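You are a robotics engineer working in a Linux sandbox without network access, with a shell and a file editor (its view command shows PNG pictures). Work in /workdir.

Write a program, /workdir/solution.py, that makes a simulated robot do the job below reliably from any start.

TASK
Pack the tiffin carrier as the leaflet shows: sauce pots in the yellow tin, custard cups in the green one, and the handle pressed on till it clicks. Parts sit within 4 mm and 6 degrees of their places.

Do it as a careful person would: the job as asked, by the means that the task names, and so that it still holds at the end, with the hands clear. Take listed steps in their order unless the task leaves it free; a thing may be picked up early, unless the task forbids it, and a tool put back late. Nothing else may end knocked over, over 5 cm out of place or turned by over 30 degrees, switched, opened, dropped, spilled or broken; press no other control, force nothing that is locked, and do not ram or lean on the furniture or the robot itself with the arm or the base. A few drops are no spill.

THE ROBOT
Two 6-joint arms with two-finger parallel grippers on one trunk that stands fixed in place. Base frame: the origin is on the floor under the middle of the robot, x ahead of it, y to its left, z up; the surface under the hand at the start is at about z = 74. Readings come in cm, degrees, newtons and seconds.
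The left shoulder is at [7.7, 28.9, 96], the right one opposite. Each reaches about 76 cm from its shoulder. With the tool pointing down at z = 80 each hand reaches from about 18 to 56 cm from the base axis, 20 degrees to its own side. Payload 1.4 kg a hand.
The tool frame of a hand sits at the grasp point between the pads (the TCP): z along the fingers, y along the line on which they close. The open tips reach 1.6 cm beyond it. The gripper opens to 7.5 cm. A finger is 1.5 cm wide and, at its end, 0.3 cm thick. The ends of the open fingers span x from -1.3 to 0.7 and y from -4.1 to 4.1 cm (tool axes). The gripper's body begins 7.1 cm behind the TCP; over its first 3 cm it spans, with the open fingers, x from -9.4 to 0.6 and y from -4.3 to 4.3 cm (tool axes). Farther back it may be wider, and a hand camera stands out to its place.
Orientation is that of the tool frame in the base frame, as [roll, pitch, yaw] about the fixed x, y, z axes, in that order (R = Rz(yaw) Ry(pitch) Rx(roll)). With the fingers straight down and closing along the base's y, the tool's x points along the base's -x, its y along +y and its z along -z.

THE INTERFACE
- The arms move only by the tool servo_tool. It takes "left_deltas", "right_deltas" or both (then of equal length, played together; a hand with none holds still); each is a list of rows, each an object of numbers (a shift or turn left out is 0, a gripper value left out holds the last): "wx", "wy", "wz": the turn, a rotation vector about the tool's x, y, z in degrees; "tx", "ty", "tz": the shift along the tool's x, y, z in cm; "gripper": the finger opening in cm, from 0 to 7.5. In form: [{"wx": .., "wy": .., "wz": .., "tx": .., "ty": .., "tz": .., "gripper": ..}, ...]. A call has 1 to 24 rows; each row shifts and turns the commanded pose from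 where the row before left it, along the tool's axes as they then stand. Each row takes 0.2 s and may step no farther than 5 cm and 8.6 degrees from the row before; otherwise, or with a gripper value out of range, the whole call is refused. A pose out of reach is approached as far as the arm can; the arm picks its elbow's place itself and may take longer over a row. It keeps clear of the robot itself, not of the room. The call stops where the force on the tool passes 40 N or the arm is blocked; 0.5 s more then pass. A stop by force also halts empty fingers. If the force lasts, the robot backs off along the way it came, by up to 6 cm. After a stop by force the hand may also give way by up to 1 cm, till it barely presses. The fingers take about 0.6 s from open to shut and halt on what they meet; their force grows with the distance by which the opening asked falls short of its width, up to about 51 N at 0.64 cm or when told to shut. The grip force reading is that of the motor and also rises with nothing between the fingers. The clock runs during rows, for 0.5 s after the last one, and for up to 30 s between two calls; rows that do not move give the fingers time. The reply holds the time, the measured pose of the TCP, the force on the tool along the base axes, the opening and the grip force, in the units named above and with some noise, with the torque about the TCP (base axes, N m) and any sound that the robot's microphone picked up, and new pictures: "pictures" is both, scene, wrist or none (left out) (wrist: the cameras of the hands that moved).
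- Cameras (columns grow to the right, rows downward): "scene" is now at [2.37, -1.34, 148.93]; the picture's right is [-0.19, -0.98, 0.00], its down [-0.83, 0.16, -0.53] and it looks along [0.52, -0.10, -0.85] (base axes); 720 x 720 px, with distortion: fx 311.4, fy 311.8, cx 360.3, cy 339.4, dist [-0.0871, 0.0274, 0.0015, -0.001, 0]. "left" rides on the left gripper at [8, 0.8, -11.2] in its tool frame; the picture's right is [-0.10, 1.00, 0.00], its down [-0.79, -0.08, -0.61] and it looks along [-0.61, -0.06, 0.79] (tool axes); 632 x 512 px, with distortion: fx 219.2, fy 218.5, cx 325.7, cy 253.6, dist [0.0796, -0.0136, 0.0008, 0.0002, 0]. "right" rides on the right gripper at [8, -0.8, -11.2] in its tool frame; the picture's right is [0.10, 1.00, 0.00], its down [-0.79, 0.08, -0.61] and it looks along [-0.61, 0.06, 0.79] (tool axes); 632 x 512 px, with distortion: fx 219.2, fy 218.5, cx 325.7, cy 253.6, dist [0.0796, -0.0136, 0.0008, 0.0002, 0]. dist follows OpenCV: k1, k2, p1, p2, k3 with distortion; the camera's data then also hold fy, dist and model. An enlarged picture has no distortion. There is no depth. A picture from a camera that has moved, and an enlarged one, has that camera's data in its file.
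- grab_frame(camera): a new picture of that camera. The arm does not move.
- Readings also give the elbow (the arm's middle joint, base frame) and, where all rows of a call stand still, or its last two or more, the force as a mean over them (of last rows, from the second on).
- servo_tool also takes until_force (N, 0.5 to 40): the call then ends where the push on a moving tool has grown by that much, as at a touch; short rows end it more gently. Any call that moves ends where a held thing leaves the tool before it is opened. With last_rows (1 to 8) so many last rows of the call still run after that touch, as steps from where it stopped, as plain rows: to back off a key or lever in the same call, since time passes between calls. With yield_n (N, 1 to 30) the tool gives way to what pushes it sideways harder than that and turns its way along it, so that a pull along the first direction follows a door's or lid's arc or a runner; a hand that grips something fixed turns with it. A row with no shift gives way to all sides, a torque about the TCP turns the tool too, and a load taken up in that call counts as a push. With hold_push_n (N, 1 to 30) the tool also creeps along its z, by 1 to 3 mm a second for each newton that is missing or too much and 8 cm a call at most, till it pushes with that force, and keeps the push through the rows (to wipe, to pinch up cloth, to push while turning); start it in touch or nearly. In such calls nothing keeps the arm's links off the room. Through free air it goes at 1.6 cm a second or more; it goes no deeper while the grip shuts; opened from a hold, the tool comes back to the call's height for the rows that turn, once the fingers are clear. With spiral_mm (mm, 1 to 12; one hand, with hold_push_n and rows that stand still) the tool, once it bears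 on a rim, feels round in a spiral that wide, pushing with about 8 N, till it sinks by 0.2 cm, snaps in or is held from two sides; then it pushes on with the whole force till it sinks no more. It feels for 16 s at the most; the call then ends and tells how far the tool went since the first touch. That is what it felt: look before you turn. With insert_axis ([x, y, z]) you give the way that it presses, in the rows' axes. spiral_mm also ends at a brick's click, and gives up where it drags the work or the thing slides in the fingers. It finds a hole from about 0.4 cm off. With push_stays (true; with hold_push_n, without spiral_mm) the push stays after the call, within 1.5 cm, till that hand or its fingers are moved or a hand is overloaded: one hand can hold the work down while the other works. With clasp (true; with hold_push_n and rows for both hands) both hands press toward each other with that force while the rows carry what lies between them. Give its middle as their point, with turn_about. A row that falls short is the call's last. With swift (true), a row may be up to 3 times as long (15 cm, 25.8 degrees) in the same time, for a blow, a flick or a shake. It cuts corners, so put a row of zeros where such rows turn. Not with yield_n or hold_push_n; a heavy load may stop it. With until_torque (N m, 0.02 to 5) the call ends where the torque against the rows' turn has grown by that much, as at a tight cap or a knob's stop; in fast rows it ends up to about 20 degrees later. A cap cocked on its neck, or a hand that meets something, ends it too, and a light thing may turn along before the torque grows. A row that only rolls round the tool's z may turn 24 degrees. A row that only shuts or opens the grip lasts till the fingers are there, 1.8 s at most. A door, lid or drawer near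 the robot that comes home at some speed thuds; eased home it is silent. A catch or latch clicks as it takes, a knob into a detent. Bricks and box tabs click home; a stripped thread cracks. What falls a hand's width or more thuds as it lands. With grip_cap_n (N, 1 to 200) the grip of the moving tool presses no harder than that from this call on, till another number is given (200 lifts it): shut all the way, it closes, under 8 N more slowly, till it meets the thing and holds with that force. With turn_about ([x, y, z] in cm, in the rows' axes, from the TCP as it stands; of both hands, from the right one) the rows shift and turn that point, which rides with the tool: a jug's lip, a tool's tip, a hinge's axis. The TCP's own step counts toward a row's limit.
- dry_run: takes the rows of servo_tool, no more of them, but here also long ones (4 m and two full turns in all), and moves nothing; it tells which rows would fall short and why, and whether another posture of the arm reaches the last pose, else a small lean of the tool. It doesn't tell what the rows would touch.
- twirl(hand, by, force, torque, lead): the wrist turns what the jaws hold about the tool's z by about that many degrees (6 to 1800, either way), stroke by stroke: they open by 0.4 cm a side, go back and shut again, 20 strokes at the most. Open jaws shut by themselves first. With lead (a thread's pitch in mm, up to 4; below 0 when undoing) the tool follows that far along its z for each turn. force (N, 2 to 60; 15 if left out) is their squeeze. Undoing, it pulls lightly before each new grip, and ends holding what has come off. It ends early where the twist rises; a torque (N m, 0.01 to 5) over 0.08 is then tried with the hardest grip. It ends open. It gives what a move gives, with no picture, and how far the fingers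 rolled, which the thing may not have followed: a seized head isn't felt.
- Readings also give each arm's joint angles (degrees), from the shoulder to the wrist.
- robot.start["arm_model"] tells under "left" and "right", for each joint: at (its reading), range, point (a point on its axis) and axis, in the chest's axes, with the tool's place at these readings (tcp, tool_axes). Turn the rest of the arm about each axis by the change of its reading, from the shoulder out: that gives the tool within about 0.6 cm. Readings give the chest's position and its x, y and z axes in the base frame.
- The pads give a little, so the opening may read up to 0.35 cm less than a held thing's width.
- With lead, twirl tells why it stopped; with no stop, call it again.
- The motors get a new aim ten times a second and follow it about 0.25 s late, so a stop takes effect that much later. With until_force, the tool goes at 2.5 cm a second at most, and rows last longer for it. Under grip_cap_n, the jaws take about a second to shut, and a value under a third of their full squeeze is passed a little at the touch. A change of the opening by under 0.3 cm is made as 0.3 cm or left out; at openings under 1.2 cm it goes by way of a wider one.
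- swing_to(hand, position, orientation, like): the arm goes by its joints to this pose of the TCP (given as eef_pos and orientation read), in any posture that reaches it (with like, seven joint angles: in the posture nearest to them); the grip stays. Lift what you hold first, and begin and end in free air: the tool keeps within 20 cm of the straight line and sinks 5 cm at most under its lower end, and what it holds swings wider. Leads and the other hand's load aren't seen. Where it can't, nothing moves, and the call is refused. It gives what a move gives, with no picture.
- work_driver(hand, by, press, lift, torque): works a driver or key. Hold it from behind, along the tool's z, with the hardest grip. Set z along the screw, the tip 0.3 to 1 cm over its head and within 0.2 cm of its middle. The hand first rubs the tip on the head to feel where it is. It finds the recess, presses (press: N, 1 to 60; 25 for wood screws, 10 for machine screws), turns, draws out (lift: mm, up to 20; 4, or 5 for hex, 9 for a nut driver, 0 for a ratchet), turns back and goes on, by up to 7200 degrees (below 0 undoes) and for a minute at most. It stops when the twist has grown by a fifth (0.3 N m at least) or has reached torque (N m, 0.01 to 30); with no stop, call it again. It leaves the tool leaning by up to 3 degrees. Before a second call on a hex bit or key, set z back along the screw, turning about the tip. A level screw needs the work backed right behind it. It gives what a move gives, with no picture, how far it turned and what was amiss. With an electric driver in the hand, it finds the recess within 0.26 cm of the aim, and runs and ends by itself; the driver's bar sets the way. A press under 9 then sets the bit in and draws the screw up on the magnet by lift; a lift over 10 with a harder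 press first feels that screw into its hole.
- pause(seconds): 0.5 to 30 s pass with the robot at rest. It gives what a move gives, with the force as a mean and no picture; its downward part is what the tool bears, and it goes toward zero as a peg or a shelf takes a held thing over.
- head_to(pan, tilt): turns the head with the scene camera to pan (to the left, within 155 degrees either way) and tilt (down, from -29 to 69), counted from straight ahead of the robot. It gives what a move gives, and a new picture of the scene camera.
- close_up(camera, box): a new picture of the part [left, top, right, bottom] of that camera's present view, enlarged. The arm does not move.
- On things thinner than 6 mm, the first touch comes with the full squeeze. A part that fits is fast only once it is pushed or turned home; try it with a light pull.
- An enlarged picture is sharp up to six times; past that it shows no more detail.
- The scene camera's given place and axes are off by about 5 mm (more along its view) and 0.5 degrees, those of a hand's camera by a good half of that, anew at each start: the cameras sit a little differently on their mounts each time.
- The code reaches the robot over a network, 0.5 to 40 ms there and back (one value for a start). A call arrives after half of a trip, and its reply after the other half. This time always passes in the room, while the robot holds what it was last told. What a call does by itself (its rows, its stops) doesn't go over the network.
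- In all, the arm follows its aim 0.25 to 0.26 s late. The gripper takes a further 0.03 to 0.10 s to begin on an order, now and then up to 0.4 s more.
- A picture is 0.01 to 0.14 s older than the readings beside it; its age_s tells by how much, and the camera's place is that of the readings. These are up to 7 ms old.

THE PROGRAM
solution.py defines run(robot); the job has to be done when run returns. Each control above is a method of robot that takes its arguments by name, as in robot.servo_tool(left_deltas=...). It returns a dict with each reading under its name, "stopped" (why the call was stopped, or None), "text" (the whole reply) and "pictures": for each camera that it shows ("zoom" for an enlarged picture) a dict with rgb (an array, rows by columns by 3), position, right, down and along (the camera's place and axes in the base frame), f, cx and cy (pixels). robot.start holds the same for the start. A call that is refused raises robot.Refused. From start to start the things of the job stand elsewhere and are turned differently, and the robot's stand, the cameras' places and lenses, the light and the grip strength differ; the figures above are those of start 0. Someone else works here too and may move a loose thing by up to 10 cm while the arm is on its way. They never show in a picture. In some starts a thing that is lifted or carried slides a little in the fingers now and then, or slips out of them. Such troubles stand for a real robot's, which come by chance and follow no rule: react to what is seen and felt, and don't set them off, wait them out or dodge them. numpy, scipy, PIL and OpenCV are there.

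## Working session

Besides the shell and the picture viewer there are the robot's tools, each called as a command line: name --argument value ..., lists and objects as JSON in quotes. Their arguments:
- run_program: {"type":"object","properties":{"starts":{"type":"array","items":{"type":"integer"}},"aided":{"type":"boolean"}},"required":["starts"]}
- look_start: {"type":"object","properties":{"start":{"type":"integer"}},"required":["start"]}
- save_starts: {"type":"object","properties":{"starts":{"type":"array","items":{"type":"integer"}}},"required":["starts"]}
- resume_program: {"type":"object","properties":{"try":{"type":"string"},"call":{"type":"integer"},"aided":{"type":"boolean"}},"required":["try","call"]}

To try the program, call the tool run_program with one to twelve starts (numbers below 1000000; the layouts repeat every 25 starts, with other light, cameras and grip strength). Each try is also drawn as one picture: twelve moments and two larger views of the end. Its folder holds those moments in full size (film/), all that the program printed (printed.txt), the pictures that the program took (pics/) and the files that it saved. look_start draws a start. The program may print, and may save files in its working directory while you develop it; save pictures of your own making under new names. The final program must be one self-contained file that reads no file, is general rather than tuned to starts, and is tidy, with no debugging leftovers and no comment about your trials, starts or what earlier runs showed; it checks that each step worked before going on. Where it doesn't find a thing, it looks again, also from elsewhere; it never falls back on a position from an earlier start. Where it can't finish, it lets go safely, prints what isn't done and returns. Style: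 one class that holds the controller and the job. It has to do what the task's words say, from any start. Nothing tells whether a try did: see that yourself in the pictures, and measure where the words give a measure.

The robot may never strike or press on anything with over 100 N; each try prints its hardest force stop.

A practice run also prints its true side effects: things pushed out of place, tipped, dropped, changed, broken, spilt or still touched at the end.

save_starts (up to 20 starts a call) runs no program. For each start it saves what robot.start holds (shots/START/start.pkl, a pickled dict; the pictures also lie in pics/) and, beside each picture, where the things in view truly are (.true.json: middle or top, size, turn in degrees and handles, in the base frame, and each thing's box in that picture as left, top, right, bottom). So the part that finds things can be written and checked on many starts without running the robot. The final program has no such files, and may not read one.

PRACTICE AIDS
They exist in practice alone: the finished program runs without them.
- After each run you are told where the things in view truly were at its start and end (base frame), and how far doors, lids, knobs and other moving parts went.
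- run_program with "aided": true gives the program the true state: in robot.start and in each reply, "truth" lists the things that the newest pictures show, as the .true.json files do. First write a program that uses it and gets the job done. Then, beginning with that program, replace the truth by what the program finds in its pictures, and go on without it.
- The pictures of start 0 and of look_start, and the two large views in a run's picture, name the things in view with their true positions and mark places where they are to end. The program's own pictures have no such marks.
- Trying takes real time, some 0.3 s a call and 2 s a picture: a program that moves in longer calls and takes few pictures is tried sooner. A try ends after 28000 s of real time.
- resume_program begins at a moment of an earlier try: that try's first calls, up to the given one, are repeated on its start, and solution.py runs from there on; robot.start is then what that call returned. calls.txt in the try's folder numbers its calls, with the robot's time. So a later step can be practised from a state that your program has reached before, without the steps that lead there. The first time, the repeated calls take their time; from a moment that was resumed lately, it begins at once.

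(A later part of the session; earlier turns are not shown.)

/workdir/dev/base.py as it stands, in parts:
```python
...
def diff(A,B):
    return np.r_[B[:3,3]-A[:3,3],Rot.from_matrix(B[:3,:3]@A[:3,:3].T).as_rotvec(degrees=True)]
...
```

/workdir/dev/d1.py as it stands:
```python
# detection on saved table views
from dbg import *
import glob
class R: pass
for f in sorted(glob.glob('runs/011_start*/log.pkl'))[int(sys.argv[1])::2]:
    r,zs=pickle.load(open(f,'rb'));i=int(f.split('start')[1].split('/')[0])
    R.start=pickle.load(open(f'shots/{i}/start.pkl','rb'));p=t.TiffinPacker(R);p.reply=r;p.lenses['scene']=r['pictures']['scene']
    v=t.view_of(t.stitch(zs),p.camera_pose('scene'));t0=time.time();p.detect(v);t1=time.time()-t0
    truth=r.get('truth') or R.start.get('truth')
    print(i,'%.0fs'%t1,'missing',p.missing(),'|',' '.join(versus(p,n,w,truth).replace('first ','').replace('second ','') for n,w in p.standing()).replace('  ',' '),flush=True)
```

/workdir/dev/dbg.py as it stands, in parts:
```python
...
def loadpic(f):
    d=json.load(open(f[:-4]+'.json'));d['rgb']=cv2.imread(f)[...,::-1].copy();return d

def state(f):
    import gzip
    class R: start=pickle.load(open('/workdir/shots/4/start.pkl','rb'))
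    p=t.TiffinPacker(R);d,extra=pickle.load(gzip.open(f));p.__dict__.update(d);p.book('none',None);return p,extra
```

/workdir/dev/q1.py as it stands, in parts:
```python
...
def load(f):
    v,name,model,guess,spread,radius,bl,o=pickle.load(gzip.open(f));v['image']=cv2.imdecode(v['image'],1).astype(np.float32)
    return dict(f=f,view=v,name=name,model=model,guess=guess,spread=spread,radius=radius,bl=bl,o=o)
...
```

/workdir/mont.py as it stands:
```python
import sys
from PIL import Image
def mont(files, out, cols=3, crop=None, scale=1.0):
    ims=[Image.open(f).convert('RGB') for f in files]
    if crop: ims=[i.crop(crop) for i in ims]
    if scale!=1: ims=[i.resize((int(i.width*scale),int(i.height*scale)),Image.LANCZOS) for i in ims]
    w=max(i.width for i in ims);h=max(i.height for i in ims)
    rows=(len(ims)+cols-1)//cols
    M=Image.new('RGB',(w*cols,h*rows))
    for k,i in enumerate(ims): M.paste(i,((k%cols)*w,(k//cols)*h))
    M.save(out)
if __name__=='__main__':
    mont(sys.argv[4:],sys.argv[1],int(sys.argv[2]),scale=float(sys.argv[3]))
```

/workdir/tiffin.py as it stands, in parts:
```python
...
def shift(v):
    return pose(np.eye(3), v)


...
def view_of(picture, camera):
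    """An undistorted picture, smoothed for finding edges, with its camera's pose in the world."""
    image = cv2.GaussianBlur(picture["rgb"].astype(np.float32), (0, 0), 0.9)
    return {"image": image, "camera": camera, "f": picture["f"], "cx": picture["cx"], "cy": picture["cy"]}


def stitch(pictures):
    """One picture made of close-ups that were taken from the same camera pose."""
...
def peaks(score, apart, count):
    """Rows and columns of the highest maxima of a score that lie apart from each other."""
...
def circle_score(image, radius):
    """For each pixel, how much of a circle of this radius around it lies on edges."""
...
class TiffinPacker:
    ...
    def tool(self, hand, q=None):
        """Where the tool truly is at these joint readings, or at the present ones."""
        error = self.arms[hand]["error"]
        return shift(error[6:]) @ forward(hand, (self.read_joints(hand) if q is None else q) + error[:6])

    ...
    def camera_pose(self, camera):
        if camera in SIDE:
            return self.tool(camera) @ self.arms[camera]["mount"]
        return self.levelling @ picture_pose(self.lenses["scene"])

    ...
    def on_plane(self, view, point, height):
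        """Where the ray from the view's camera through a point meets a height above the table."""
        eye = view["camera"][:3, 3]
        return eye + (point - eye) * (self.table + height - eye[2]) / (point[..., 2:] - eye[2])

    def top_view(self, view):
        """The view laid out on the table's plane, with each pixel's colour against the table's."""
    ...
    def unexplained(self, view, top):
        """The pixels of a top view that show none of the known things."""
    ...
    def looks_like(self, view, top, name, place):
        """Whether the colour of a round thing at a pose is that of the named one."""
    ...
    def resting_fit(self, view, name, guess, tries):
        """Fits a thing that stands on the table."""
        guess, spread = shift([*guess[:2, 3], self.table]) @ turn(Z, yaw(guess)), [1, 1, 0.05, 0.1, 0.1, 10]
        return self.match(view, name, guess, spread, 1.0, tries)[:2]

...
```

```bash
cd /workdir; ./sm 027 20; grep " PLAN\|PACKED" runs/027_start4/log.txt | cut -c1-150; python3 dev/d1.py 0 2>&1 | tail -3 | cut -c1-200
```

```text
== runs/027_start31 15 plans 642   879s  The tiffin carrier is packed.
215   283s SEARCH second pot
429   580s TROUBLE the second cup does not lie in the fingers as it should
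   TEXT heard: snap
== runs/027_start35 13 plans 547   674s  The tiffin carrier is packed.
388   479s TROUBLE the right arm was stopped: stopped in row 8 (right hand): the held thing left the tool; the commanded pose is now the measured one
402   500s TROUBLE the right arm was stopped: stopped in row 6 (right hand): the held thing left the tool; the commanded pose is now the measured one
   TEXT heard: snap
== runs/027_start37 14 plans 612   747s  The tiffin carrier is packed.
 20    26s TROUBLE the frame is not where it was
177   216s TROUBLE the first pot has slid too far in the fingers
266   320s TROUBLE the second pot has slid too far in the fingers
   TEXT heard: snap
== runs/027_start4 13 plans 499   939s  Not done: second pot, green tin, first cup, second cup, lid, handle
203   230s TROUBLE the right arm was stopped: stopped in row 6 (right hand): the held thing left the tool; the commanded pose is now the measured one
212   251s TROUBLE the first pot is not where it was
220   274s TROUBLE the first pot is not where it was
225   285s SEARCH first pot
295   420s TROUBLE the second pot is not where it was
303   440s TROUBLE the second pot is not where it was
308   451s SEARCH second pot
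338   528s TROUBLE the second pot is nowhere to be seen
342   532s SEARCH second pot
372   610s TROUBLE the second pot is nowhere to be seen
376   614s SEARCH second pot
406   693s TROUBLE the second pot is nowhere to be seen
410   697s SEARCH second pot
440   776s TROUBLE the second pot is nowhere to be seen
447   793s TROUBLE the second pot is not where it was
455   817s TROUBLE the second pot is not where it was
463   845s TROUBLE the second pot is not where it was
468   856s SEARCH second pot
498   935s TROUBLE the second pot is nowhere to be seen
 12     8s PLAN frame right grasp [ 6.8 -0.4 14.2] lean 16 direct [ 45.5 -10.7  73.9] yaw 116 cost 0.0 0.1s
 39    47s PLAN blue tin left grasp [ 0.1 -5.4  5.3] lean 40 direct [ 45.6 -10.7  74.7] yaw -64 cost 1.0 0.1s
117   117s PACKED blue tin [ 0.02 -0.03  0.79] lean 0.0 true [([0.13, 0.05, 3.3], 0)]
117   117s PLAN yellow tin right grasp [-0.  -0.4  3.2] lean 16 direct [ 45.6 -10.7  79.2] yaw -64 cost 0.8 0.2s
163   167s PACKED yellow tin [-0.02  0.01  5.27] lean 0.0 true [([0.04, 0.09, 7.8], 0)]
163   167s PLAN first pot left grasp [-0.2  0.   3. ] lean 0 relay [32.1 -2.  73.9] yaw 0 cost 0.1 1.9s
190   208s PACKED yellow tin [-0.03  0.01  5.27] lean 0.0 true [([0.04, 0.09, 7.8], 0)]
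190   208s PLAN first pot right grasp [-0.3  0.   3.1] lean 8 direct [44.4 -8.3 79.9] yaw -64 cost 0.1 1.6s
208   237s PACKED yellow tin [-0.03  0.01  5.27] lean 0.0 true [([0.04, 0.09, 7.8], 0)]
208   237s PLAN first pot right grasp [-0.3  0.   3.1] lean 8 direct [44.4 -8.3 79.9] yaw -64 cost 1.3 1.6s
217   262s PACKED yellow tin [-0.03  0.01  5.27] lean 0.0 true [([0.04, 0.09, 7.8], 0)]
217   262s PLAN first pot right grasp [-0.3  0.   3.1] lean 8 direct [44.4 -8.3 79.9] yaw -64 cost 1.3 1.6s
225   285s PACKED yellow tin [-0.03  0.01  5.27] lean 0.0 true [([0.04, 0.09, 7.8], 0)]
250   354s PLAN first pot left grasp [-0.7  0.   3. ] lean 45 direct [44.4 -8.3 79.9] yaw -64 cost 5.9 7.4s
292   410s PACKED first pot [2.64 0.01 5.99] lean 2.3 true [([2.86, 0.16, 7.4], 0)]
292   410s PLAN second pot left grasp [-0.4  0.   3.2] lean 16 relay [32.1 -2.  73.9] yaw 0 cost 0.7 1.4s
300   427s PACKED first pot [2.64 0.01 5.99] lean 2.3 true [([2.86, 0.16, 7.4], 0)]
300   427s PLAN second pot right grasp [-0.3  0.   3.1] lean 8 direct [44.4 -8.4 79.9] yaw -64 cost 1.3 1.2s
308   451s PACKED first pot [2.64 0.01 5.99] lean 2.4 true [([2.86, 0.16, 7.4], 0)]
342   532s PACKED first pot [2.64 0.01 5.99] lean 2.4 true [([2.86, 0.16, 7.4], 0)]
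376   614s PACKED first pot [2.64 0.01 5.99] lean 2.4 true [([2.86, 0.16, 7.4], 0)]
410   697s PACKED first pot [2.64 0.01 5.99] lean 2.4 true [([2.86, 0.16, 7.4], 0)]
444   780s PACKED first pot [2.64 0.01 5.99] lean 2.4 true [([2.86, 0.16, 7.4], 0)]
444   780s PLAN second pot right grasp [-0.3  0.   3.1] lean 8 direct [44.4 -8.4 79.9] yaw -64 cost 1.3 1.4s
452   804s PACKED first pot [2.64 0.01 5.99] lean 2.4 true [([2.86, 0.16, 7.4], 0)]
452   804s PLAN second pot right grasp [-0.3  0.   3.1] lean 8 direct [44.4 -8.4 79.9] yaw -64 cost 1.3 1.4s
460   828s PACKED first pot [2.64 0.01 5.99] lean 2.3 true [([2.86, 0.16, 7.4], 0)]
460   828s PLAN second pot right grasp [-0.2  0.   3. ] lean 0 direct [44.4 -8.4 79.9] yaw -64 cost 0.5 6.0s
468   856s PACKED first pot [2.64 0.01 5.99] lean 2.4 true [([2.86, 0.16, 7.4], 0)]
1 2s missing [] | lid [-0.9 -0.3 0. ] yellow tin [-0.8 -0.4 0.2] -0 frame [-0.7 -0.4 0.1] -0 green tin [-0.8 -0.3 0.3] -0 blue tin [-0.8 -0.3 0.2] -0 cup [-0.8 -0.4 0.1] cup [-0.7 -0.4 0.1] pot [-0.9 
2 2s missing [] | lid [0.5 0.1 0. ] blue tin [ 0.8 -0.2 0.2] -1 green tin [0.7 0.3 0.2] -1 yellow tin [ 0.5 -0.2 0.2] 0 frame [ 0.8 -0.1 0. ] 0 cup [0.5 0.1 0.1] cup [0.6 0.5 0. ] pot [ 0.7 -0.5 0. ] 
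4 2s missing [] | lid [-0.2 -0.3 0. ] green tin [-0.3 -0.1 0.2] -0 yellow tin [-0.2 -0.1 0.3] -0 frame [-0.1 -0.2 0.1] -1 blue tin [-0.1 -0.1 0.3] -0 cup [-0.4 0.  0.1] cup [-0.4 0.  0.1] pot [-0. -0.
```

```bash
cd /workdir; ./ctx 027_start4 190 226 | cut -c1-130; python3 dev/d1.py 0 2>&1 | tail -5 | cut -c1-100
```

```text
190 208s fit#74 scene frame q0.69 d [-0.02 -0.01 -0. 0.01 0.03 0.1 ] [-0.1 -0.6 -0. ] 0
190 208s fit#75 scene yellow tin q0.94 d [-0.01 0.03 -0. -0.02 -0.03 -0.14] [-0.2 -0.5 0.2] -0
190 208s PACKED yellow tin [-0.03 0.01 5.27] lean 0.0 true [([0.04, 0.09, 7.8], 0)]
190 208s PLAN first pot right grasp [-0.3 0. 3.1] lean 8 direct [44.4 -8.3 79.9] yaw -64 cost 0.1 1.6s
193 219s travel right [32.2 -1.8 80.9] rest [-0. -0.7 -0.1 -0.8 0.2 -0.1] q [48. 36. 95. 39. 89. 3.]
194 219s fit#76 hand first pot q0.93 d [-0.09 0.19 -0.09 0.47 0.39 0. ] 
195 220s settle 1 from [-0.13 -0.58 -2.18 -0.57 0.4 0.01] to [0.04 -0.04 -0.04 0.06 -0.12 -0.17]
196 220s fit#77 hand first pot q0.93 d [0.11 -0.22 -0.03 0.08 0.37 0. ] 
197 222s straight rest [0.16 0.01 0.07 -0.01 0.01 -0.29] open 5.64 grip 0.0
198 222s fit#78 hand first pot q0.91 d [-0.05 -0.09 -0.07 -0.07 0.38 -0. ] 
199 223s settle 1 from [0.12 -0.07 -0.4 -0.11 0.19 -0.34] to [0.01 0.01 -0.01 -0.04 0.13 0.16]
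201 227s straight rest [-0.07 0.04 0.22 0. -0. -0. ] open 4.08 grip 12.0
202 227s fit#79 hand first pot q0.90 d [0.03 0.03 0.13 0.14 0.01 -0. ] 
203 230s TROUBLE the right arm was stopped: stopped in row 6 (right hand): the held thing left the tool; the commanded pose is now
205 237s travel right [21. -45.8 107.5] rest [0.7 -0.5 -0. -0.2 -0.4 -0.4] q [-45. -15. 95. 83. 90. -1.]
207 237s SURVEY missing [] table 73.93 handle [-0.5 -0.4 0.2] -0; frame [-0.1 -0.5 -0. ] 0
208 237s fit#80 scene frame q0.69 d [-0.02 -0.01 -0. 0.01 0.03 0.08] [-0.1 -0.6 -0. ] 0
208 237s fit#81 scene yellow tin q0.94 d [-0.01 0.03 -0. -0.02 -0.03 -0.13] [-0.2 -0.5 0.2] -0
208 237s PACKED yellow tin [-0.03 0.01 5.27] lean 0.0 true [([0.04, 0.09, 7.8], 0)]
208 237s PLAN first pot right grasp [-0.3 0. 3.1] lean 8 direct [44.4 -8.3 79.9] yaw -64 cost 1.3 1.6s
211 251s travel right [37.1 -6.2 80.9] rest [0.1 -0.2 -0.1 -0.5 -0.1 0.5] q [40. 34. 98. 49. 81. -109.]
212 251s fit#82 hand first pot q0.04 d [-0.85 -0.64 0.59 0. -0. -0. ] 
212 251s TROUBLE the first pot is not where it was
214 262s travel right [21. -45.8 107.5] rest [0.1 -0.1 -0. 0.3 0.3 -0.6] q [-45. -15. 94. 82. 90. -0.]
216 262s SURVEY missing [] table 73.93 handle [-0.5 -0.4 0.2] -0; frame [-0.1 -0.5 -0. ] 0
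217 262s fit#83 scene frame q0.69 d [-0.02 -0.01 -0. 0.01 0.03 0.08] [-0.1 -0.6 -0. ] 0
217 262s fit#84 scene yellow tin q0.94 d [-0.01 0.03 -0. -0.02 -0.04 -0.13] [-0.2 -0.5 0.2] -0
217 262s PACKED yellow tin [-0.03 0.01 5.27] lean 0.0 true [([0.04, 0.09, 7.8], 0)]
217 262s PLAN first pot right grasp [-0.3 0. 3.1] lean 8 direct [44.4 -8.3 79.9] yaw -64 cost 1.3 1.6s
219 274s travel right [37.1 -6.2 80.9] rest [-0. 0.1 -0.1 0.1 0.3 0.4] q [40. 34. 98. 49. 81. -109.]
220 274s fit#85 hand first pot q0.00 d [0. 0. 0. 0. 0. 0.] 
220 274s TROUBLE the first pot is not where it was
222 285s travel right [21. -45.8 107.5] rest [0.1 -0. -0.3 0.3 0.6 -0.5] q [-45. -15. 94. 82. 90. -1.]
224 285s SURVEY missing ['first pot'] table 73.93 handle [-0.5 -0.4 0.3] -0; frame [-0.1 -0.5 -0. ] 0
225 285s fit#86 scene first pot q0.25 d [-0. 0.21 -0. 0.7 1.13 0.02] [6.4 -2.4 6. ]
225 285s fit#87 scene first pot q0.21 d [-1.6 -0.81 -0.01 0.38 -0.11 -0.01] [7.2 -8.2 6. ]
225 285s fit#88 scene first pot q0.32 d [1.89 0.7 0.95 -1.38 -4.98 0.01] [8.3 -1.9 6.9]
225 285s fit#89 scene first pot q0.40 d [-1.9 -1.13 -1.39 -8.25 -1.22 0.01] [6.9 -8.5 4.6]
225 285s fit#90 scene frame q0.69 d [-0.02 -0.01 -0. 0.01 0.03 0.07] [-0.1 -0.6 -0. ] 0
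225 285s fit#91 scene yellow tin q0.94 d [-0.01 0.03 -0. -0.02 -0.03 -0.13] [-0.2 -0.5 0.2] -0
225 285s PACKED yellow tin [-0.03 0.01 5.27] lean 0.0 true [([0.04, 0.09, 7.8], 0)]
225 285s SEARCH first pot
1 2s missing [] | lid [-0.9 -0.3 0. ] yellow tin [-0.8 -0.4 0.2] -0 frame [-0.7 -0.4 0.1] -0 green t
2 2s missing [] | lid [0.5 0.1 0. ] blue tin [ 0.8 -0.2 0.2] -1 green tin [0.7 0.3 0.2] -1 yellow ti
4 2s missing [] | lid [-0.2 -0.3 0. ] green tin [-0.3 -0.1 0.2] -0 yellow tin [-0.2 -0.1 0.3] -0 fra
```

```bash
cd /workdir; python3 mont.py /tmp/m.png 3 0.7 runs/027_start4/f079.jpg runs/027_start4/f082.jpg runs/027_start4/f081.jpg; python3 dev/d1.py 0 2>&1 | tail -3 | cut -c1-100; ls runs/011_start*/log.pkl
```

```text
1 2s missing [] | lid [-0.9 -0.3 0. ] yellow tin [-0.8 -0.4 0.2] -0 frame [-0.7 -0.4 0.1] -0 green t
2 2s missing [] | lid [0.5 0.1 0. ] blue tin [ 0.8 -0.2 0.2] -1 green tin [0.7 0.3 0.2] -1 yellow ti
4 2s missing [] | lid [-0.2 -0.3 0. ] green tin [-0.3 -0.1 0.2] -0 yellow tin [-0.2 -0.1 0.3] -0 fra
runs/011_start1/log.pkl
runs/011_start10/log.pkl
runs/011_start2/log.pkl
runs/011_start3/log.pkl
runs/011_start4/log.pkl
runs/011_start7/log.pkl
```

View /tmp/m.png

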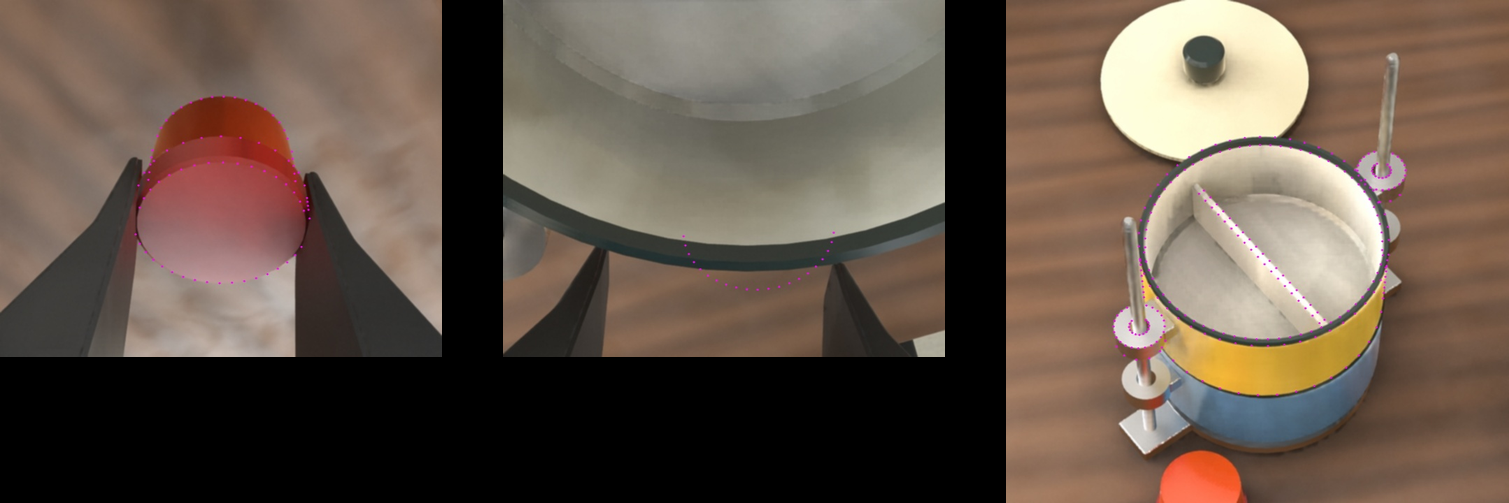

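```bash
cd /workdir; cat > dev/d3.py <<'EOF'
# replay detection from a state and two zoom pics
from dbg import *
from tiffin import *
def tv(d,nums,p): return view_of(stitch([loadpic('%s/pics/%03d_zoom.png'%(d,n)) for n in nums]),p.camera_pose('scene'))
if __name__=='__main__':
    d='runs/027_start4';p,_=state(d+'/s225_search.pkz')
    import glob;print(sorted(glob.glob(d+'/pics/22*png')))
    for nums in ((224,225),(216,217)):
        v=tv(d,nums,p);top=p.top_view(v);p.places.pop('first pot',0)
        free = cv2.dilate(p.unexplained(v, top).astype(np.uint8), np.ones((15, 15), np.uint8))
        score = circle_score(top["image"], 2.16 / 0.15) * free
        for cell in peaks(score, 2.16/.15, 12):
            g=shift(p.on_plane(v, top["grid"][cell], 2.9) - Z * 2.9);pl,q=p.resting_fit(v,'first pot',g,1)
            print(g[:2,3].round(1),'%.1f'%score[cell],pl[:2,3].round(1),'%.2f'%q,p.looks_like(v,top,'first pot',pl))
        print()
EOF
python3 dev/d3.py; python3 dev/d1.py 0 2>&1 | wc -l
```

```text
['runs/027_start4/pics/222_zoom.png', 'runs/027_start4/pics/225_zoom.png', 'runs/027_start4/pics/227_zoom.png']
3Traceback (most recent call last):
  File "/workdir/dev/d3.py", line 9, in <module>
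    v=tv(d,nums,p);top=p.top_view(v);p.places.pop('first pot',0)
  File "/workdir/dev/d3.py", line 4, in tv
    def tv(d,nums,p): return view_of(stitch([loadpic('%s/pics/%03d_zoom.png'%(d,n)) for n in nums]),p.camera_pose('scene'))
                                             ~~~~~~~^^^^^^^^^^^^^^^^^^^^^^^^^^^^^^^
  File "/workdir/dev/dbg.py", line 19, in loadpic
    d=json.load(open(f[:-4]+'.json'));d['rgb']=cv2.imread(f)[...,::-1].copy();return d
                ~~~~^^^^^^^^^^^^^^^^
FileNotFoundError: [Errno 2] No such file or directory: 'runs/027_start4/pics/224_zoom.json'
```

```bash
cd /workdir; python3 dev/d1.py 1 | head -1 | grep -o "^[0-9]* .s missing [^|]*\|peg board.*"; python3 - <<'EOF'
import json,glob
for f in sorted(glob.glob('runs/027_start4/pics/[2345]*zoom.json')):
    d=json.load(open(f))
    if d['position'][2]>140 and d['f']<1000: print(f[-14:],round(d['f']),round(d['cx']),end='; ')
EOF
```

```text
10 2s missing [] 
peg board [ 52.7 -26.2 75.1] -
/216_zoom.json 806 722; /217_zoom.json 811 90; /236_zoom.json 806 722; /237_zoom.json 811 90; /246_zoom.json 806 722; /247_zoom.json 811 90; /256_zoom.json 806 722; /257_zoom.json 811 90; /329_zoom.json 806 722; /330_zoom.json 811 90; /337_zoom.json 806 722; /338_zoom.json 811 90; /346_zoom.json 806 722; /347_zoom.json 811 90; /383_zoom.json 806 722; /384_zoom.json 811 90; /420_zoom.json 806 722; /421_zoom.json 811 90; /456_zoom.json 806 722; /457_zoom.json 811 90; /492_zoom.json 806 722; /493_zoom.json 811 90; /501_zoom.json 806 722; /502_zoom.json 811 90; /509_zoom.json 806 722; /510_zoom.json 811 90; /518_zoom.json 806 722; /519_zoom.json 811 90; Traceback (most recent call last):
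  File "/workdir/dev/d1.py", line 10, in <module>
    print(i,'%.0fs'%t1,'missing',p.missing(),'|',' '.join(versus(p,n,w,truth).replace('first ','').replace('second ','') for n,w in p.standing()).replace('  ',' '),flush=True)
    ~~~~~^^^^^^^^^^^^^^^^^^^^^^^^^^^^^^^^^^^^^^^^^^^^^^^^^^^^^^^^^^^^^^^^^^^^^^^^^^^^^^^^^^^^^^^^^^^^^^^^^^^^^^^^^^^^^^^^^^^^^^^^^^^^^^^^^^^^^^^^^^^^^^^^^^^^^^^^^^^^^^^^^^^^^^
BrokenPipeError: [Errno 32] Broken pipe
Exception ignored on flushing sys.stdout:
BrokenPipeError: [Errno 32] Broken pipe
```

```bash
cd /workdir; sed -i 's/((224,225),(216,217))/((246,247),(256,257))/' dev/d3.py; python3 dev/d3.py | cut -c1-80
```

```text
['runs/027_start4/pics/222_zoom.png', 'runs/027_start4/pics/225_zoom.png', 'runs
[73.3 -2.1] 26.0 [73.3 -2.2] 0.54 False
[75.3 -2. ] 24.3 [75.4 -2.1] 0.49 False
[37.8 -6.2] 23.5 [37.5 -6.1] 0.53 True
[ 56.7 -34.4] 20.7 [ 57.4 -34.8] 0.53 False
[71.3 -2.3] 19.2 [72.5 -2.4] 0.41 False
[ 63.1 -40.6] 18.8 [ 62.9 -40.7] 0.49 False
[ 56.1 -16.8] 18.3 [ 55.9 -16.7] 0.40 False
[77.3 -2.1] 18.0 [75.8 -2. ] 0.49 False
[35.8 -6. ] 17.6 [36.9 -6.1] 0.66 True
[ 38.3 -23.3] 17.4 [ 39.2 -24. ] 0.30 False
[40.8 -5.2] 17.1 [41.3 -5.5] 0.32 False
[ 73.1 -21.6] 17.1 [ 73.2 -21.7] 0.44 False

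[73.3 -2.1] 26.0 [73.3 -2.2] 0.55 False
[75.3 -2. ] 24.2 [75.4 -2.1] 0.51 False
[37.8 -6.2] 23.5 [37.5 -6.1] 0.51 True
[ 56.7 -34.4] 20.8 [ 56.8 -34.7] 0.41 False
[71.3 -2.4] 19.2 [71.6 -2.2] 0.42 False
[ 63.1 -40.6] 18.7 [ 62.9 -40.7] 0.51 False
[ 56.1 -16.8] 18.3 [ 55.9 -16.7] 0.42 False
[77.3 -2.1] 18.0 [75.8 -2. ] 0.49 False
[35.8 -6. ] 17.6 [36.9 -6.1] 0.61 True
[ 38.3 -23.3] 17.4 [ 39.3 -24.1] 0.36 False
[ 73.1 -21.6] 17.1 [ 73.2 -21.6] 0.44 False
[40.8 -5.2] 17.1 [41.3 -5.5] 0.36 False
```

```bash
cd /workdir; cat > dev/s1.py <<'EOF'
from dbg import *
from tiffin import *
import glob
for d in sorted(glob.glob(sys.argv[1])):
  for l in open(d+'/log.txt'):
    if 'left the tool' not in l: continue
    n=int(l.split()[0])
    try: p,_=state(d+'/s%03d_trouble.pkz'%n)
    except Exception as e: print(d,n,e);continue
    M=[m for m in pickle.load(open(d+'/moves.pkl','rb')) if m[0]<=n][-1];hand=M[1]
    path=np.array([p.tool(hand,q)[:3,3] for q in M[5]]);row=l.split('in row ')[1].split()[0] if 'in row' in l else '?'
    print(d[5:],n,p.attempts[-1][0],'row',row,'of',len(path),'from',p.tool(hand,M[4][2])[:3,3].round(1),'now',p.tool(hand)[:3,3].round(1),'step %.1f'%(norm(np.diff(path[:int(row)+1],axis=0),axis=1)[-1] if row!='?' and len(path)>1 else 0),'open',p.reply[hand+'_opening'],p.reply.get('heard'),[(x['name'],x['centre'],x['tilt']) for x in p.reply.get('truth',[]) if x['tilt']>20])
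EOF
python3 dev/s1.py 'runs/02[3-7]*'; python3 - <<'EOF'
import sys; sys.path.insert(0,'/workdir/dev')
from dbg import *
p,_=state('runs/027_start4/s225_search.pkz');print(p.reply.keys())
EOF
grep -h "left the tool" -A3 runs/027_start35/log.txt | cut -c1-120
```

```text
025_start5 500 second cup row 3 of 19 from [ 54.4 -13.8  80.5] now [ 54.4 -14.   85.5] step 1.5 open 1.89 None [('carrier handle', [53.3, -48.8, 74.9], 88)]
026_start10 161 yellow tin row 24 of 23 from [36.6  0.1 96.9] now [39.  22.1 79.3] step 1.3 open 0.0 None [('carrier handle', [56.5, -22.1, 75.8], 85)]
027_start35 388 lid row 8 of 32 from [ 48.4 -41.5  80.4] now [ 50.4 -33.8  85. ] step 2.7 open 0.0 None [('carrier handle', [56.5, -22.1, 75.8], 85)]
027_start35 402 lid row 6 of 6 from [ 49.3 -37.9  77.8] now [ 49.2 -37.9  80.6] step 0.5 open 0.0 None [('carrier handle', [56.5, -22.1, 75.8], 85)]
027_start4 203 first pot row 6 of 38 from [32.3 -1.9 79.8] now [32.3 -1.9 86.9] step 0.2 open 1.25 None [('sauce pot', [38.0, -5.7, 75.4], 180), ('carrier handle', [61.2, -37.5, 75.7], 82)]
dict_keys(['stopped', 'text', 'clock', 'left_eef_pos', 'left_orientation', 'left_contact_force', 'left_mean force', 'left_wrist_torque', 'left_opening', 'left_finger_force', 'left_joint angles', 'left_elbow', 'right_eef_pos', 'right_orientation', 'right_contact_force', 'right_mean force', 'right_wrist_torque', 'right_opening', 'right_finger_force', 'right_joint angles', 'right_elbow', "right joints allow a turn about the tool's z of", 'chest position', 'chest axes', 'head pan, tilt', 'truth'])
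388   479s TROUBLE the right arm was stopped: stopped in row 8 (right hand): the held thing left the tool; the commanded
389   484s   travel right [ 21.8 -45.6 108.3] rest [ 0.3 -0.2 -1.   1.8  1.2 -0.2] q [-45. -16.  93.  82.  90.  -0.]
391   484s SURVEY missing [] table 74.52 handle [0.2 0.4 0.4] 1; frame [0.2 0.3 0.6] -0
392   484s   fit#178 scene frame q0.84 d [-0.03 -0.02  0.    0.03  0.04  0.02]  [0.1 0.3 0.6] -0
--
402   500s TROUBLE the right arm was stopped: stopped in row 6 (right hand): the held thing left the tool; the commanded
403   505s   travel right [ 21.7 -45.7 108.3] rest [-0.2  0.1  0.8 -1.2 -0.3 -0.8] q [-45. -13.  96.  81.  89.  -1.]
405   505s SURVEY missing [] table 74.52 handle [0.2 0.4 0.4] 1; frame [0.2 0.3 0.6] -0
406   505s   fit#185 scene frame q0.84 d [-0.03 -0.02  0.    0.03  0.04  0.01]  [0.1 0.3 0.6] -0
```

View /workdir/runs/027_start4/f089.jpg

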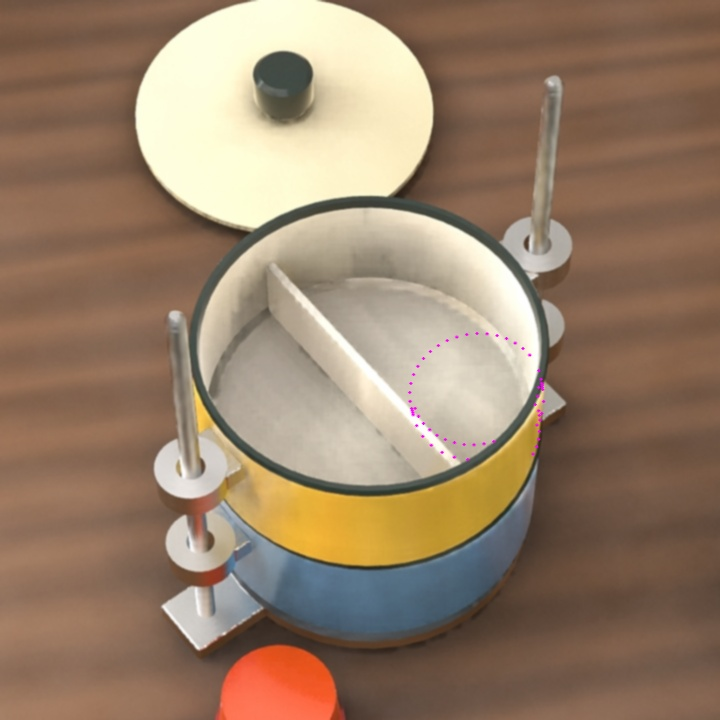

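```bash
cd /workdir; ./ctx 027_start37 164 178 | cut -c1-120; echo; ./ctx 027_start37 256 267 | cut -c1-120; echo; ./ctx 027_start31 420 432 | cut -c1-120; cat dev/resume.py
```

```text
165 211s travel left [39.7 -3.2 88.6] rest [0.2 0.3 -0.5 0.6 0.3 0.4] q [41. 20. 113. 1. 74. -18.]
166 211s fit#63 scene frame q0.78 d [0. 0.01 -0. -0.07 0.02 -0.04] [-0.2 -0.7 0.2] -1
167 211s fit#64 hand first pot q0.69 d [-0.04 0.01 0. -0.04 0.19 -0. ] 
168 211s fit#65 hand frame q0.75 d [-0.42 -0.14 0.1 0.26 1.04 0.58] 
168 211s fit#66 scene first pot q0.31 d [-0.52 -0.03 -0.26 0.83 0. 0.02] [-0.9 -0.4 -0. ]
168 211s MISS [-0.18 0.15 -0.38] [-0.13 0.17 -0.47] z 11.5
169 211s fit#67 scene frame q0.78 d [0. 0.01 -0. -0.07 0.02 0. ] [-0.2 -0.7 0.2] -1
170 211s fit#68 hand first pot q0.70 d [-0.04 0.01 0. -0.04 0.19 -0. ] 
171 211s fit#69 hand frame q0.76 d [-0.01 0.02 0.03 0.12 0.17 -0.01] 
171 211s fit#70 scene first pot q0.36 d [-0.4 -0.09 -0.21 1.12 -0.19 0.03] [-0.8 -0.5 0. ]
171 211s MISS [-0.18 0.15 -5.7 ] [-0.13 0.18 -5.79] z 6.1
174 216s settle 3 from [-0.1 0.12 -5.73 0.73 1.28 0.86] to [-0.01 0.05 0.03 0.19 -0.24 -0.33]
175 216s fit#71 scene frame q0.78 d [0.01 0.01 0. -0.07 0.01 0.05] [-0.2 -0.7 0.2] -0
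176 216s fit#72 hand first pot q0.78 d [-0.02 0.06 0.43 5.95 1.4 -0.03] 
177 216s fit#73 hand frame q0.67 d [0.13 -0.03 0.05 -0.14 0.1 -0.46] 
177 216s fit#74 scene first pot q0.33 d [-0.83 -0. -0.41 -0.27 0.33 0.04] [-1.1 -0.3 0.2]
177 216s TROUBLE the first pot has slid too far in the fingers
178 219s straight rest [-0.05 -0.13 0.45 -0.31 -0.28 -0.55] open 4.07 grip 12.2

256 311s fit#114 hand second pot q0.71 d [0.02 -0. -0. 0.01 -0.06 0. ] 
257 311s fit#115 hand frame q0.74 d [0. 0.04 0.06 0.14 0.34 -0.19] 
257 311s fit#116 scene second pot q0.40 d [0.23 -0.42 0.2 1.29 -0.31 0.03] [-0.2 -0.8 0.5]
257 311s MISS [-0.23 -0.09 -5.4 ] [-0.24 -0.09 -5.44] z 6.1
263 320s settle 6 from [-0.16 -0.09 -5.42 -0.05 1.35 -0.15] to [-0.03 0.11 0.05 0.41 -0.37 0.03]
264 320s fit#117 scene frame q0.66 d [0.01 -0. -0. -0.04 0. 0.21] [-0.2 -0.6 0.2] -1
265 320s fit#118 hand second pot q0.76 d [-0.15 0.13 0.3 5.82 1.15 -0.05] 
266 320s fit#119 hand frame q0.59 d [0.26 0.07 0.02 -0.32 0.18 0.75] 
266 320s fit#120 scene second pot q0.31 d [-0.59 0.05 -0.37 0.42 -0.53 -0.06] [-1.1 -0.2 0.1]
266 320s TROUBLE the second pot has slid too far in the fingers
267 324s straight rest [0.28 -0.32 0.3 -0.38 -0.84 -0.25] open 4.1 grip 12.5

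420 573s fit#268 hand second cup q0.56 d [0.01 -0.02 1.58 0.58 0.52 0. ] 
420 573s fit#269 hand second cup q0.86 d [-0.01 -0.06 0.8 3.26 2.32 0.02] 
421 573s fit#270 hand frame q0.65 d [-0.06 0.03 0.02 -0.03 -0.09 -0.14] 
421 573s fit#271 scene second cup q0.35 d [-0.97 0.35 -0.75 0.09 -0.84 -0.06] [-0.7 0.1 -0.4]
421 573s MISS [-0.04 -0.05 -0.86] [-0.03 -0.06 -0.58] z 10.6
427 580s settle 6 from [-0.11 0.07 -0.76 -3.49 -2.16 0.04] to [-0.18 0.04 -0.23 0.14 -0.61 -0.25]
428 580s fit#272 scene frame q0.78 d [0.01 -0. 0. -0. 0.02 0.01] [0.4 -0.2 -0.4] -0
429 580s fit#273 hand second cup q0.00 d [0. 0. 0. 0. 0. 0.] 
429 580s fit#274 hand second cup q0.00 d [0. 0. 0. 0. 0. 0.] 
429 580s TROUBLE the second cup does not lie in the fingers as it should
430 583s straight rest [0.83 -0.65 2.06 -2.45 -3.77 1.11] open 4.1 grip 8.5
431 583s fit#275 hand second cup q0.75 d [-0.07 0.37 -0.61 -0.93 -1.24 0.02] 
"""Resume harness: Spy with the state of an earlier try."""
from spy import *
import gzip
def load(robot,f,cls=Spy):
    class R:
        start=pickle.load(open('/workdir/shots/4/start.pkl','rb'));Refused=robot.Refused
    p=cls(R);d,extra=pickle.load(gzip.open(f));p.__dict__.update(d)
    p.robot=Rob(robot);p.robot.n=int(os.path.basename(f)[1:4]);p.k=0
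    p.reply=dict(p.reply,**{k:v for k,v in robot.start.items()})
    p.book('handle',p.packed.get('handle'))if 'handle' not in p.places else (lambda h:(p.book('handle',None),p.places.__setitem__('handle',h)))(p.places['handle'])
    return p
def go(robot,f,fn,cls=Spy):
    p=load(robot,f,cls)
    try: fn(p)
    except Exception: LOG(traceback.format_exc());print(traceback.format_exc()[-400:])
    pickle.dump(p.keep,open('moves.pkl','wb'))
```

```bash
cd /workdir; python3 mont.py /tmp/m.png 3 0.62 runs/027_start37/f068.jpg runs/027_start37/f072.jpg runs/027_start37/f118.jpg runs/027_start31/f269.jpg runs/027_start31/f273.jpg runs/027_start31/f275.jpg;  ./ctx 027_start31 412 420 | cut -c1-120
```

```text
412 569s fit#260 hand second cup q0.71 d [0. -0.01 -0. -0.01 0.02 0. ] 
413 569s fit#261 hand frame q0.77 d [-0.2 -0.19 -0.07 -0.13 0.37 -0.02] 
413 569s fit#262 scene second cup q0.29 d [-0.79 0.12 -0.47 0.25 0.21 0. ] [-0.5 0. -1. ]
413 569s MISS [0.04 -0.26 -0.33] [0.02 -0.27 -0.32] z 15.9
414 569s fit#263 scene frame q0.81 d [0. 0.01 0. -0.03 0.02 0. ] [0.4 -0.2 -0.4] -0
415 569s fit#264 hand second cup q0.72 d [-0.04 0.05 0.01 0.02 0.11 0. ] 
416 569s fit#265 hand frame q0.76 d [-0.02 -0. -0. 0. 0.05 -0.09] 
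416 569s fit#266 scene second cup q0.35 d [-0.75 0.13 -0.4 -0.51 0.46 -0. ] [-0.5 0. -0.9]
416 569s MISS [0.04 -0.26 -5.67] [0.01 -0.27 -5.65] z 10.6
418 573s settle 2 from [0.06 -0.24 -5.66 -0.53 0.61 -0.42] to [-0.04 -0.03 0.07 -0.24 0.2 0.07]
419 573s fit#267 scene frame q0.78 d [0.01 0. 0. -0.02 0.01 0.02] [0.4 -0.2 -0.4] -0
420 573s fit#268 hand second cup q0.56 d [0.01 -0.02 1.58 0.58 0.52 0. ] 
420 573s fit#269 hand second cup q0.86 d [-0.01 -0.06 0.8 3.26 2.32 0.02] 
```

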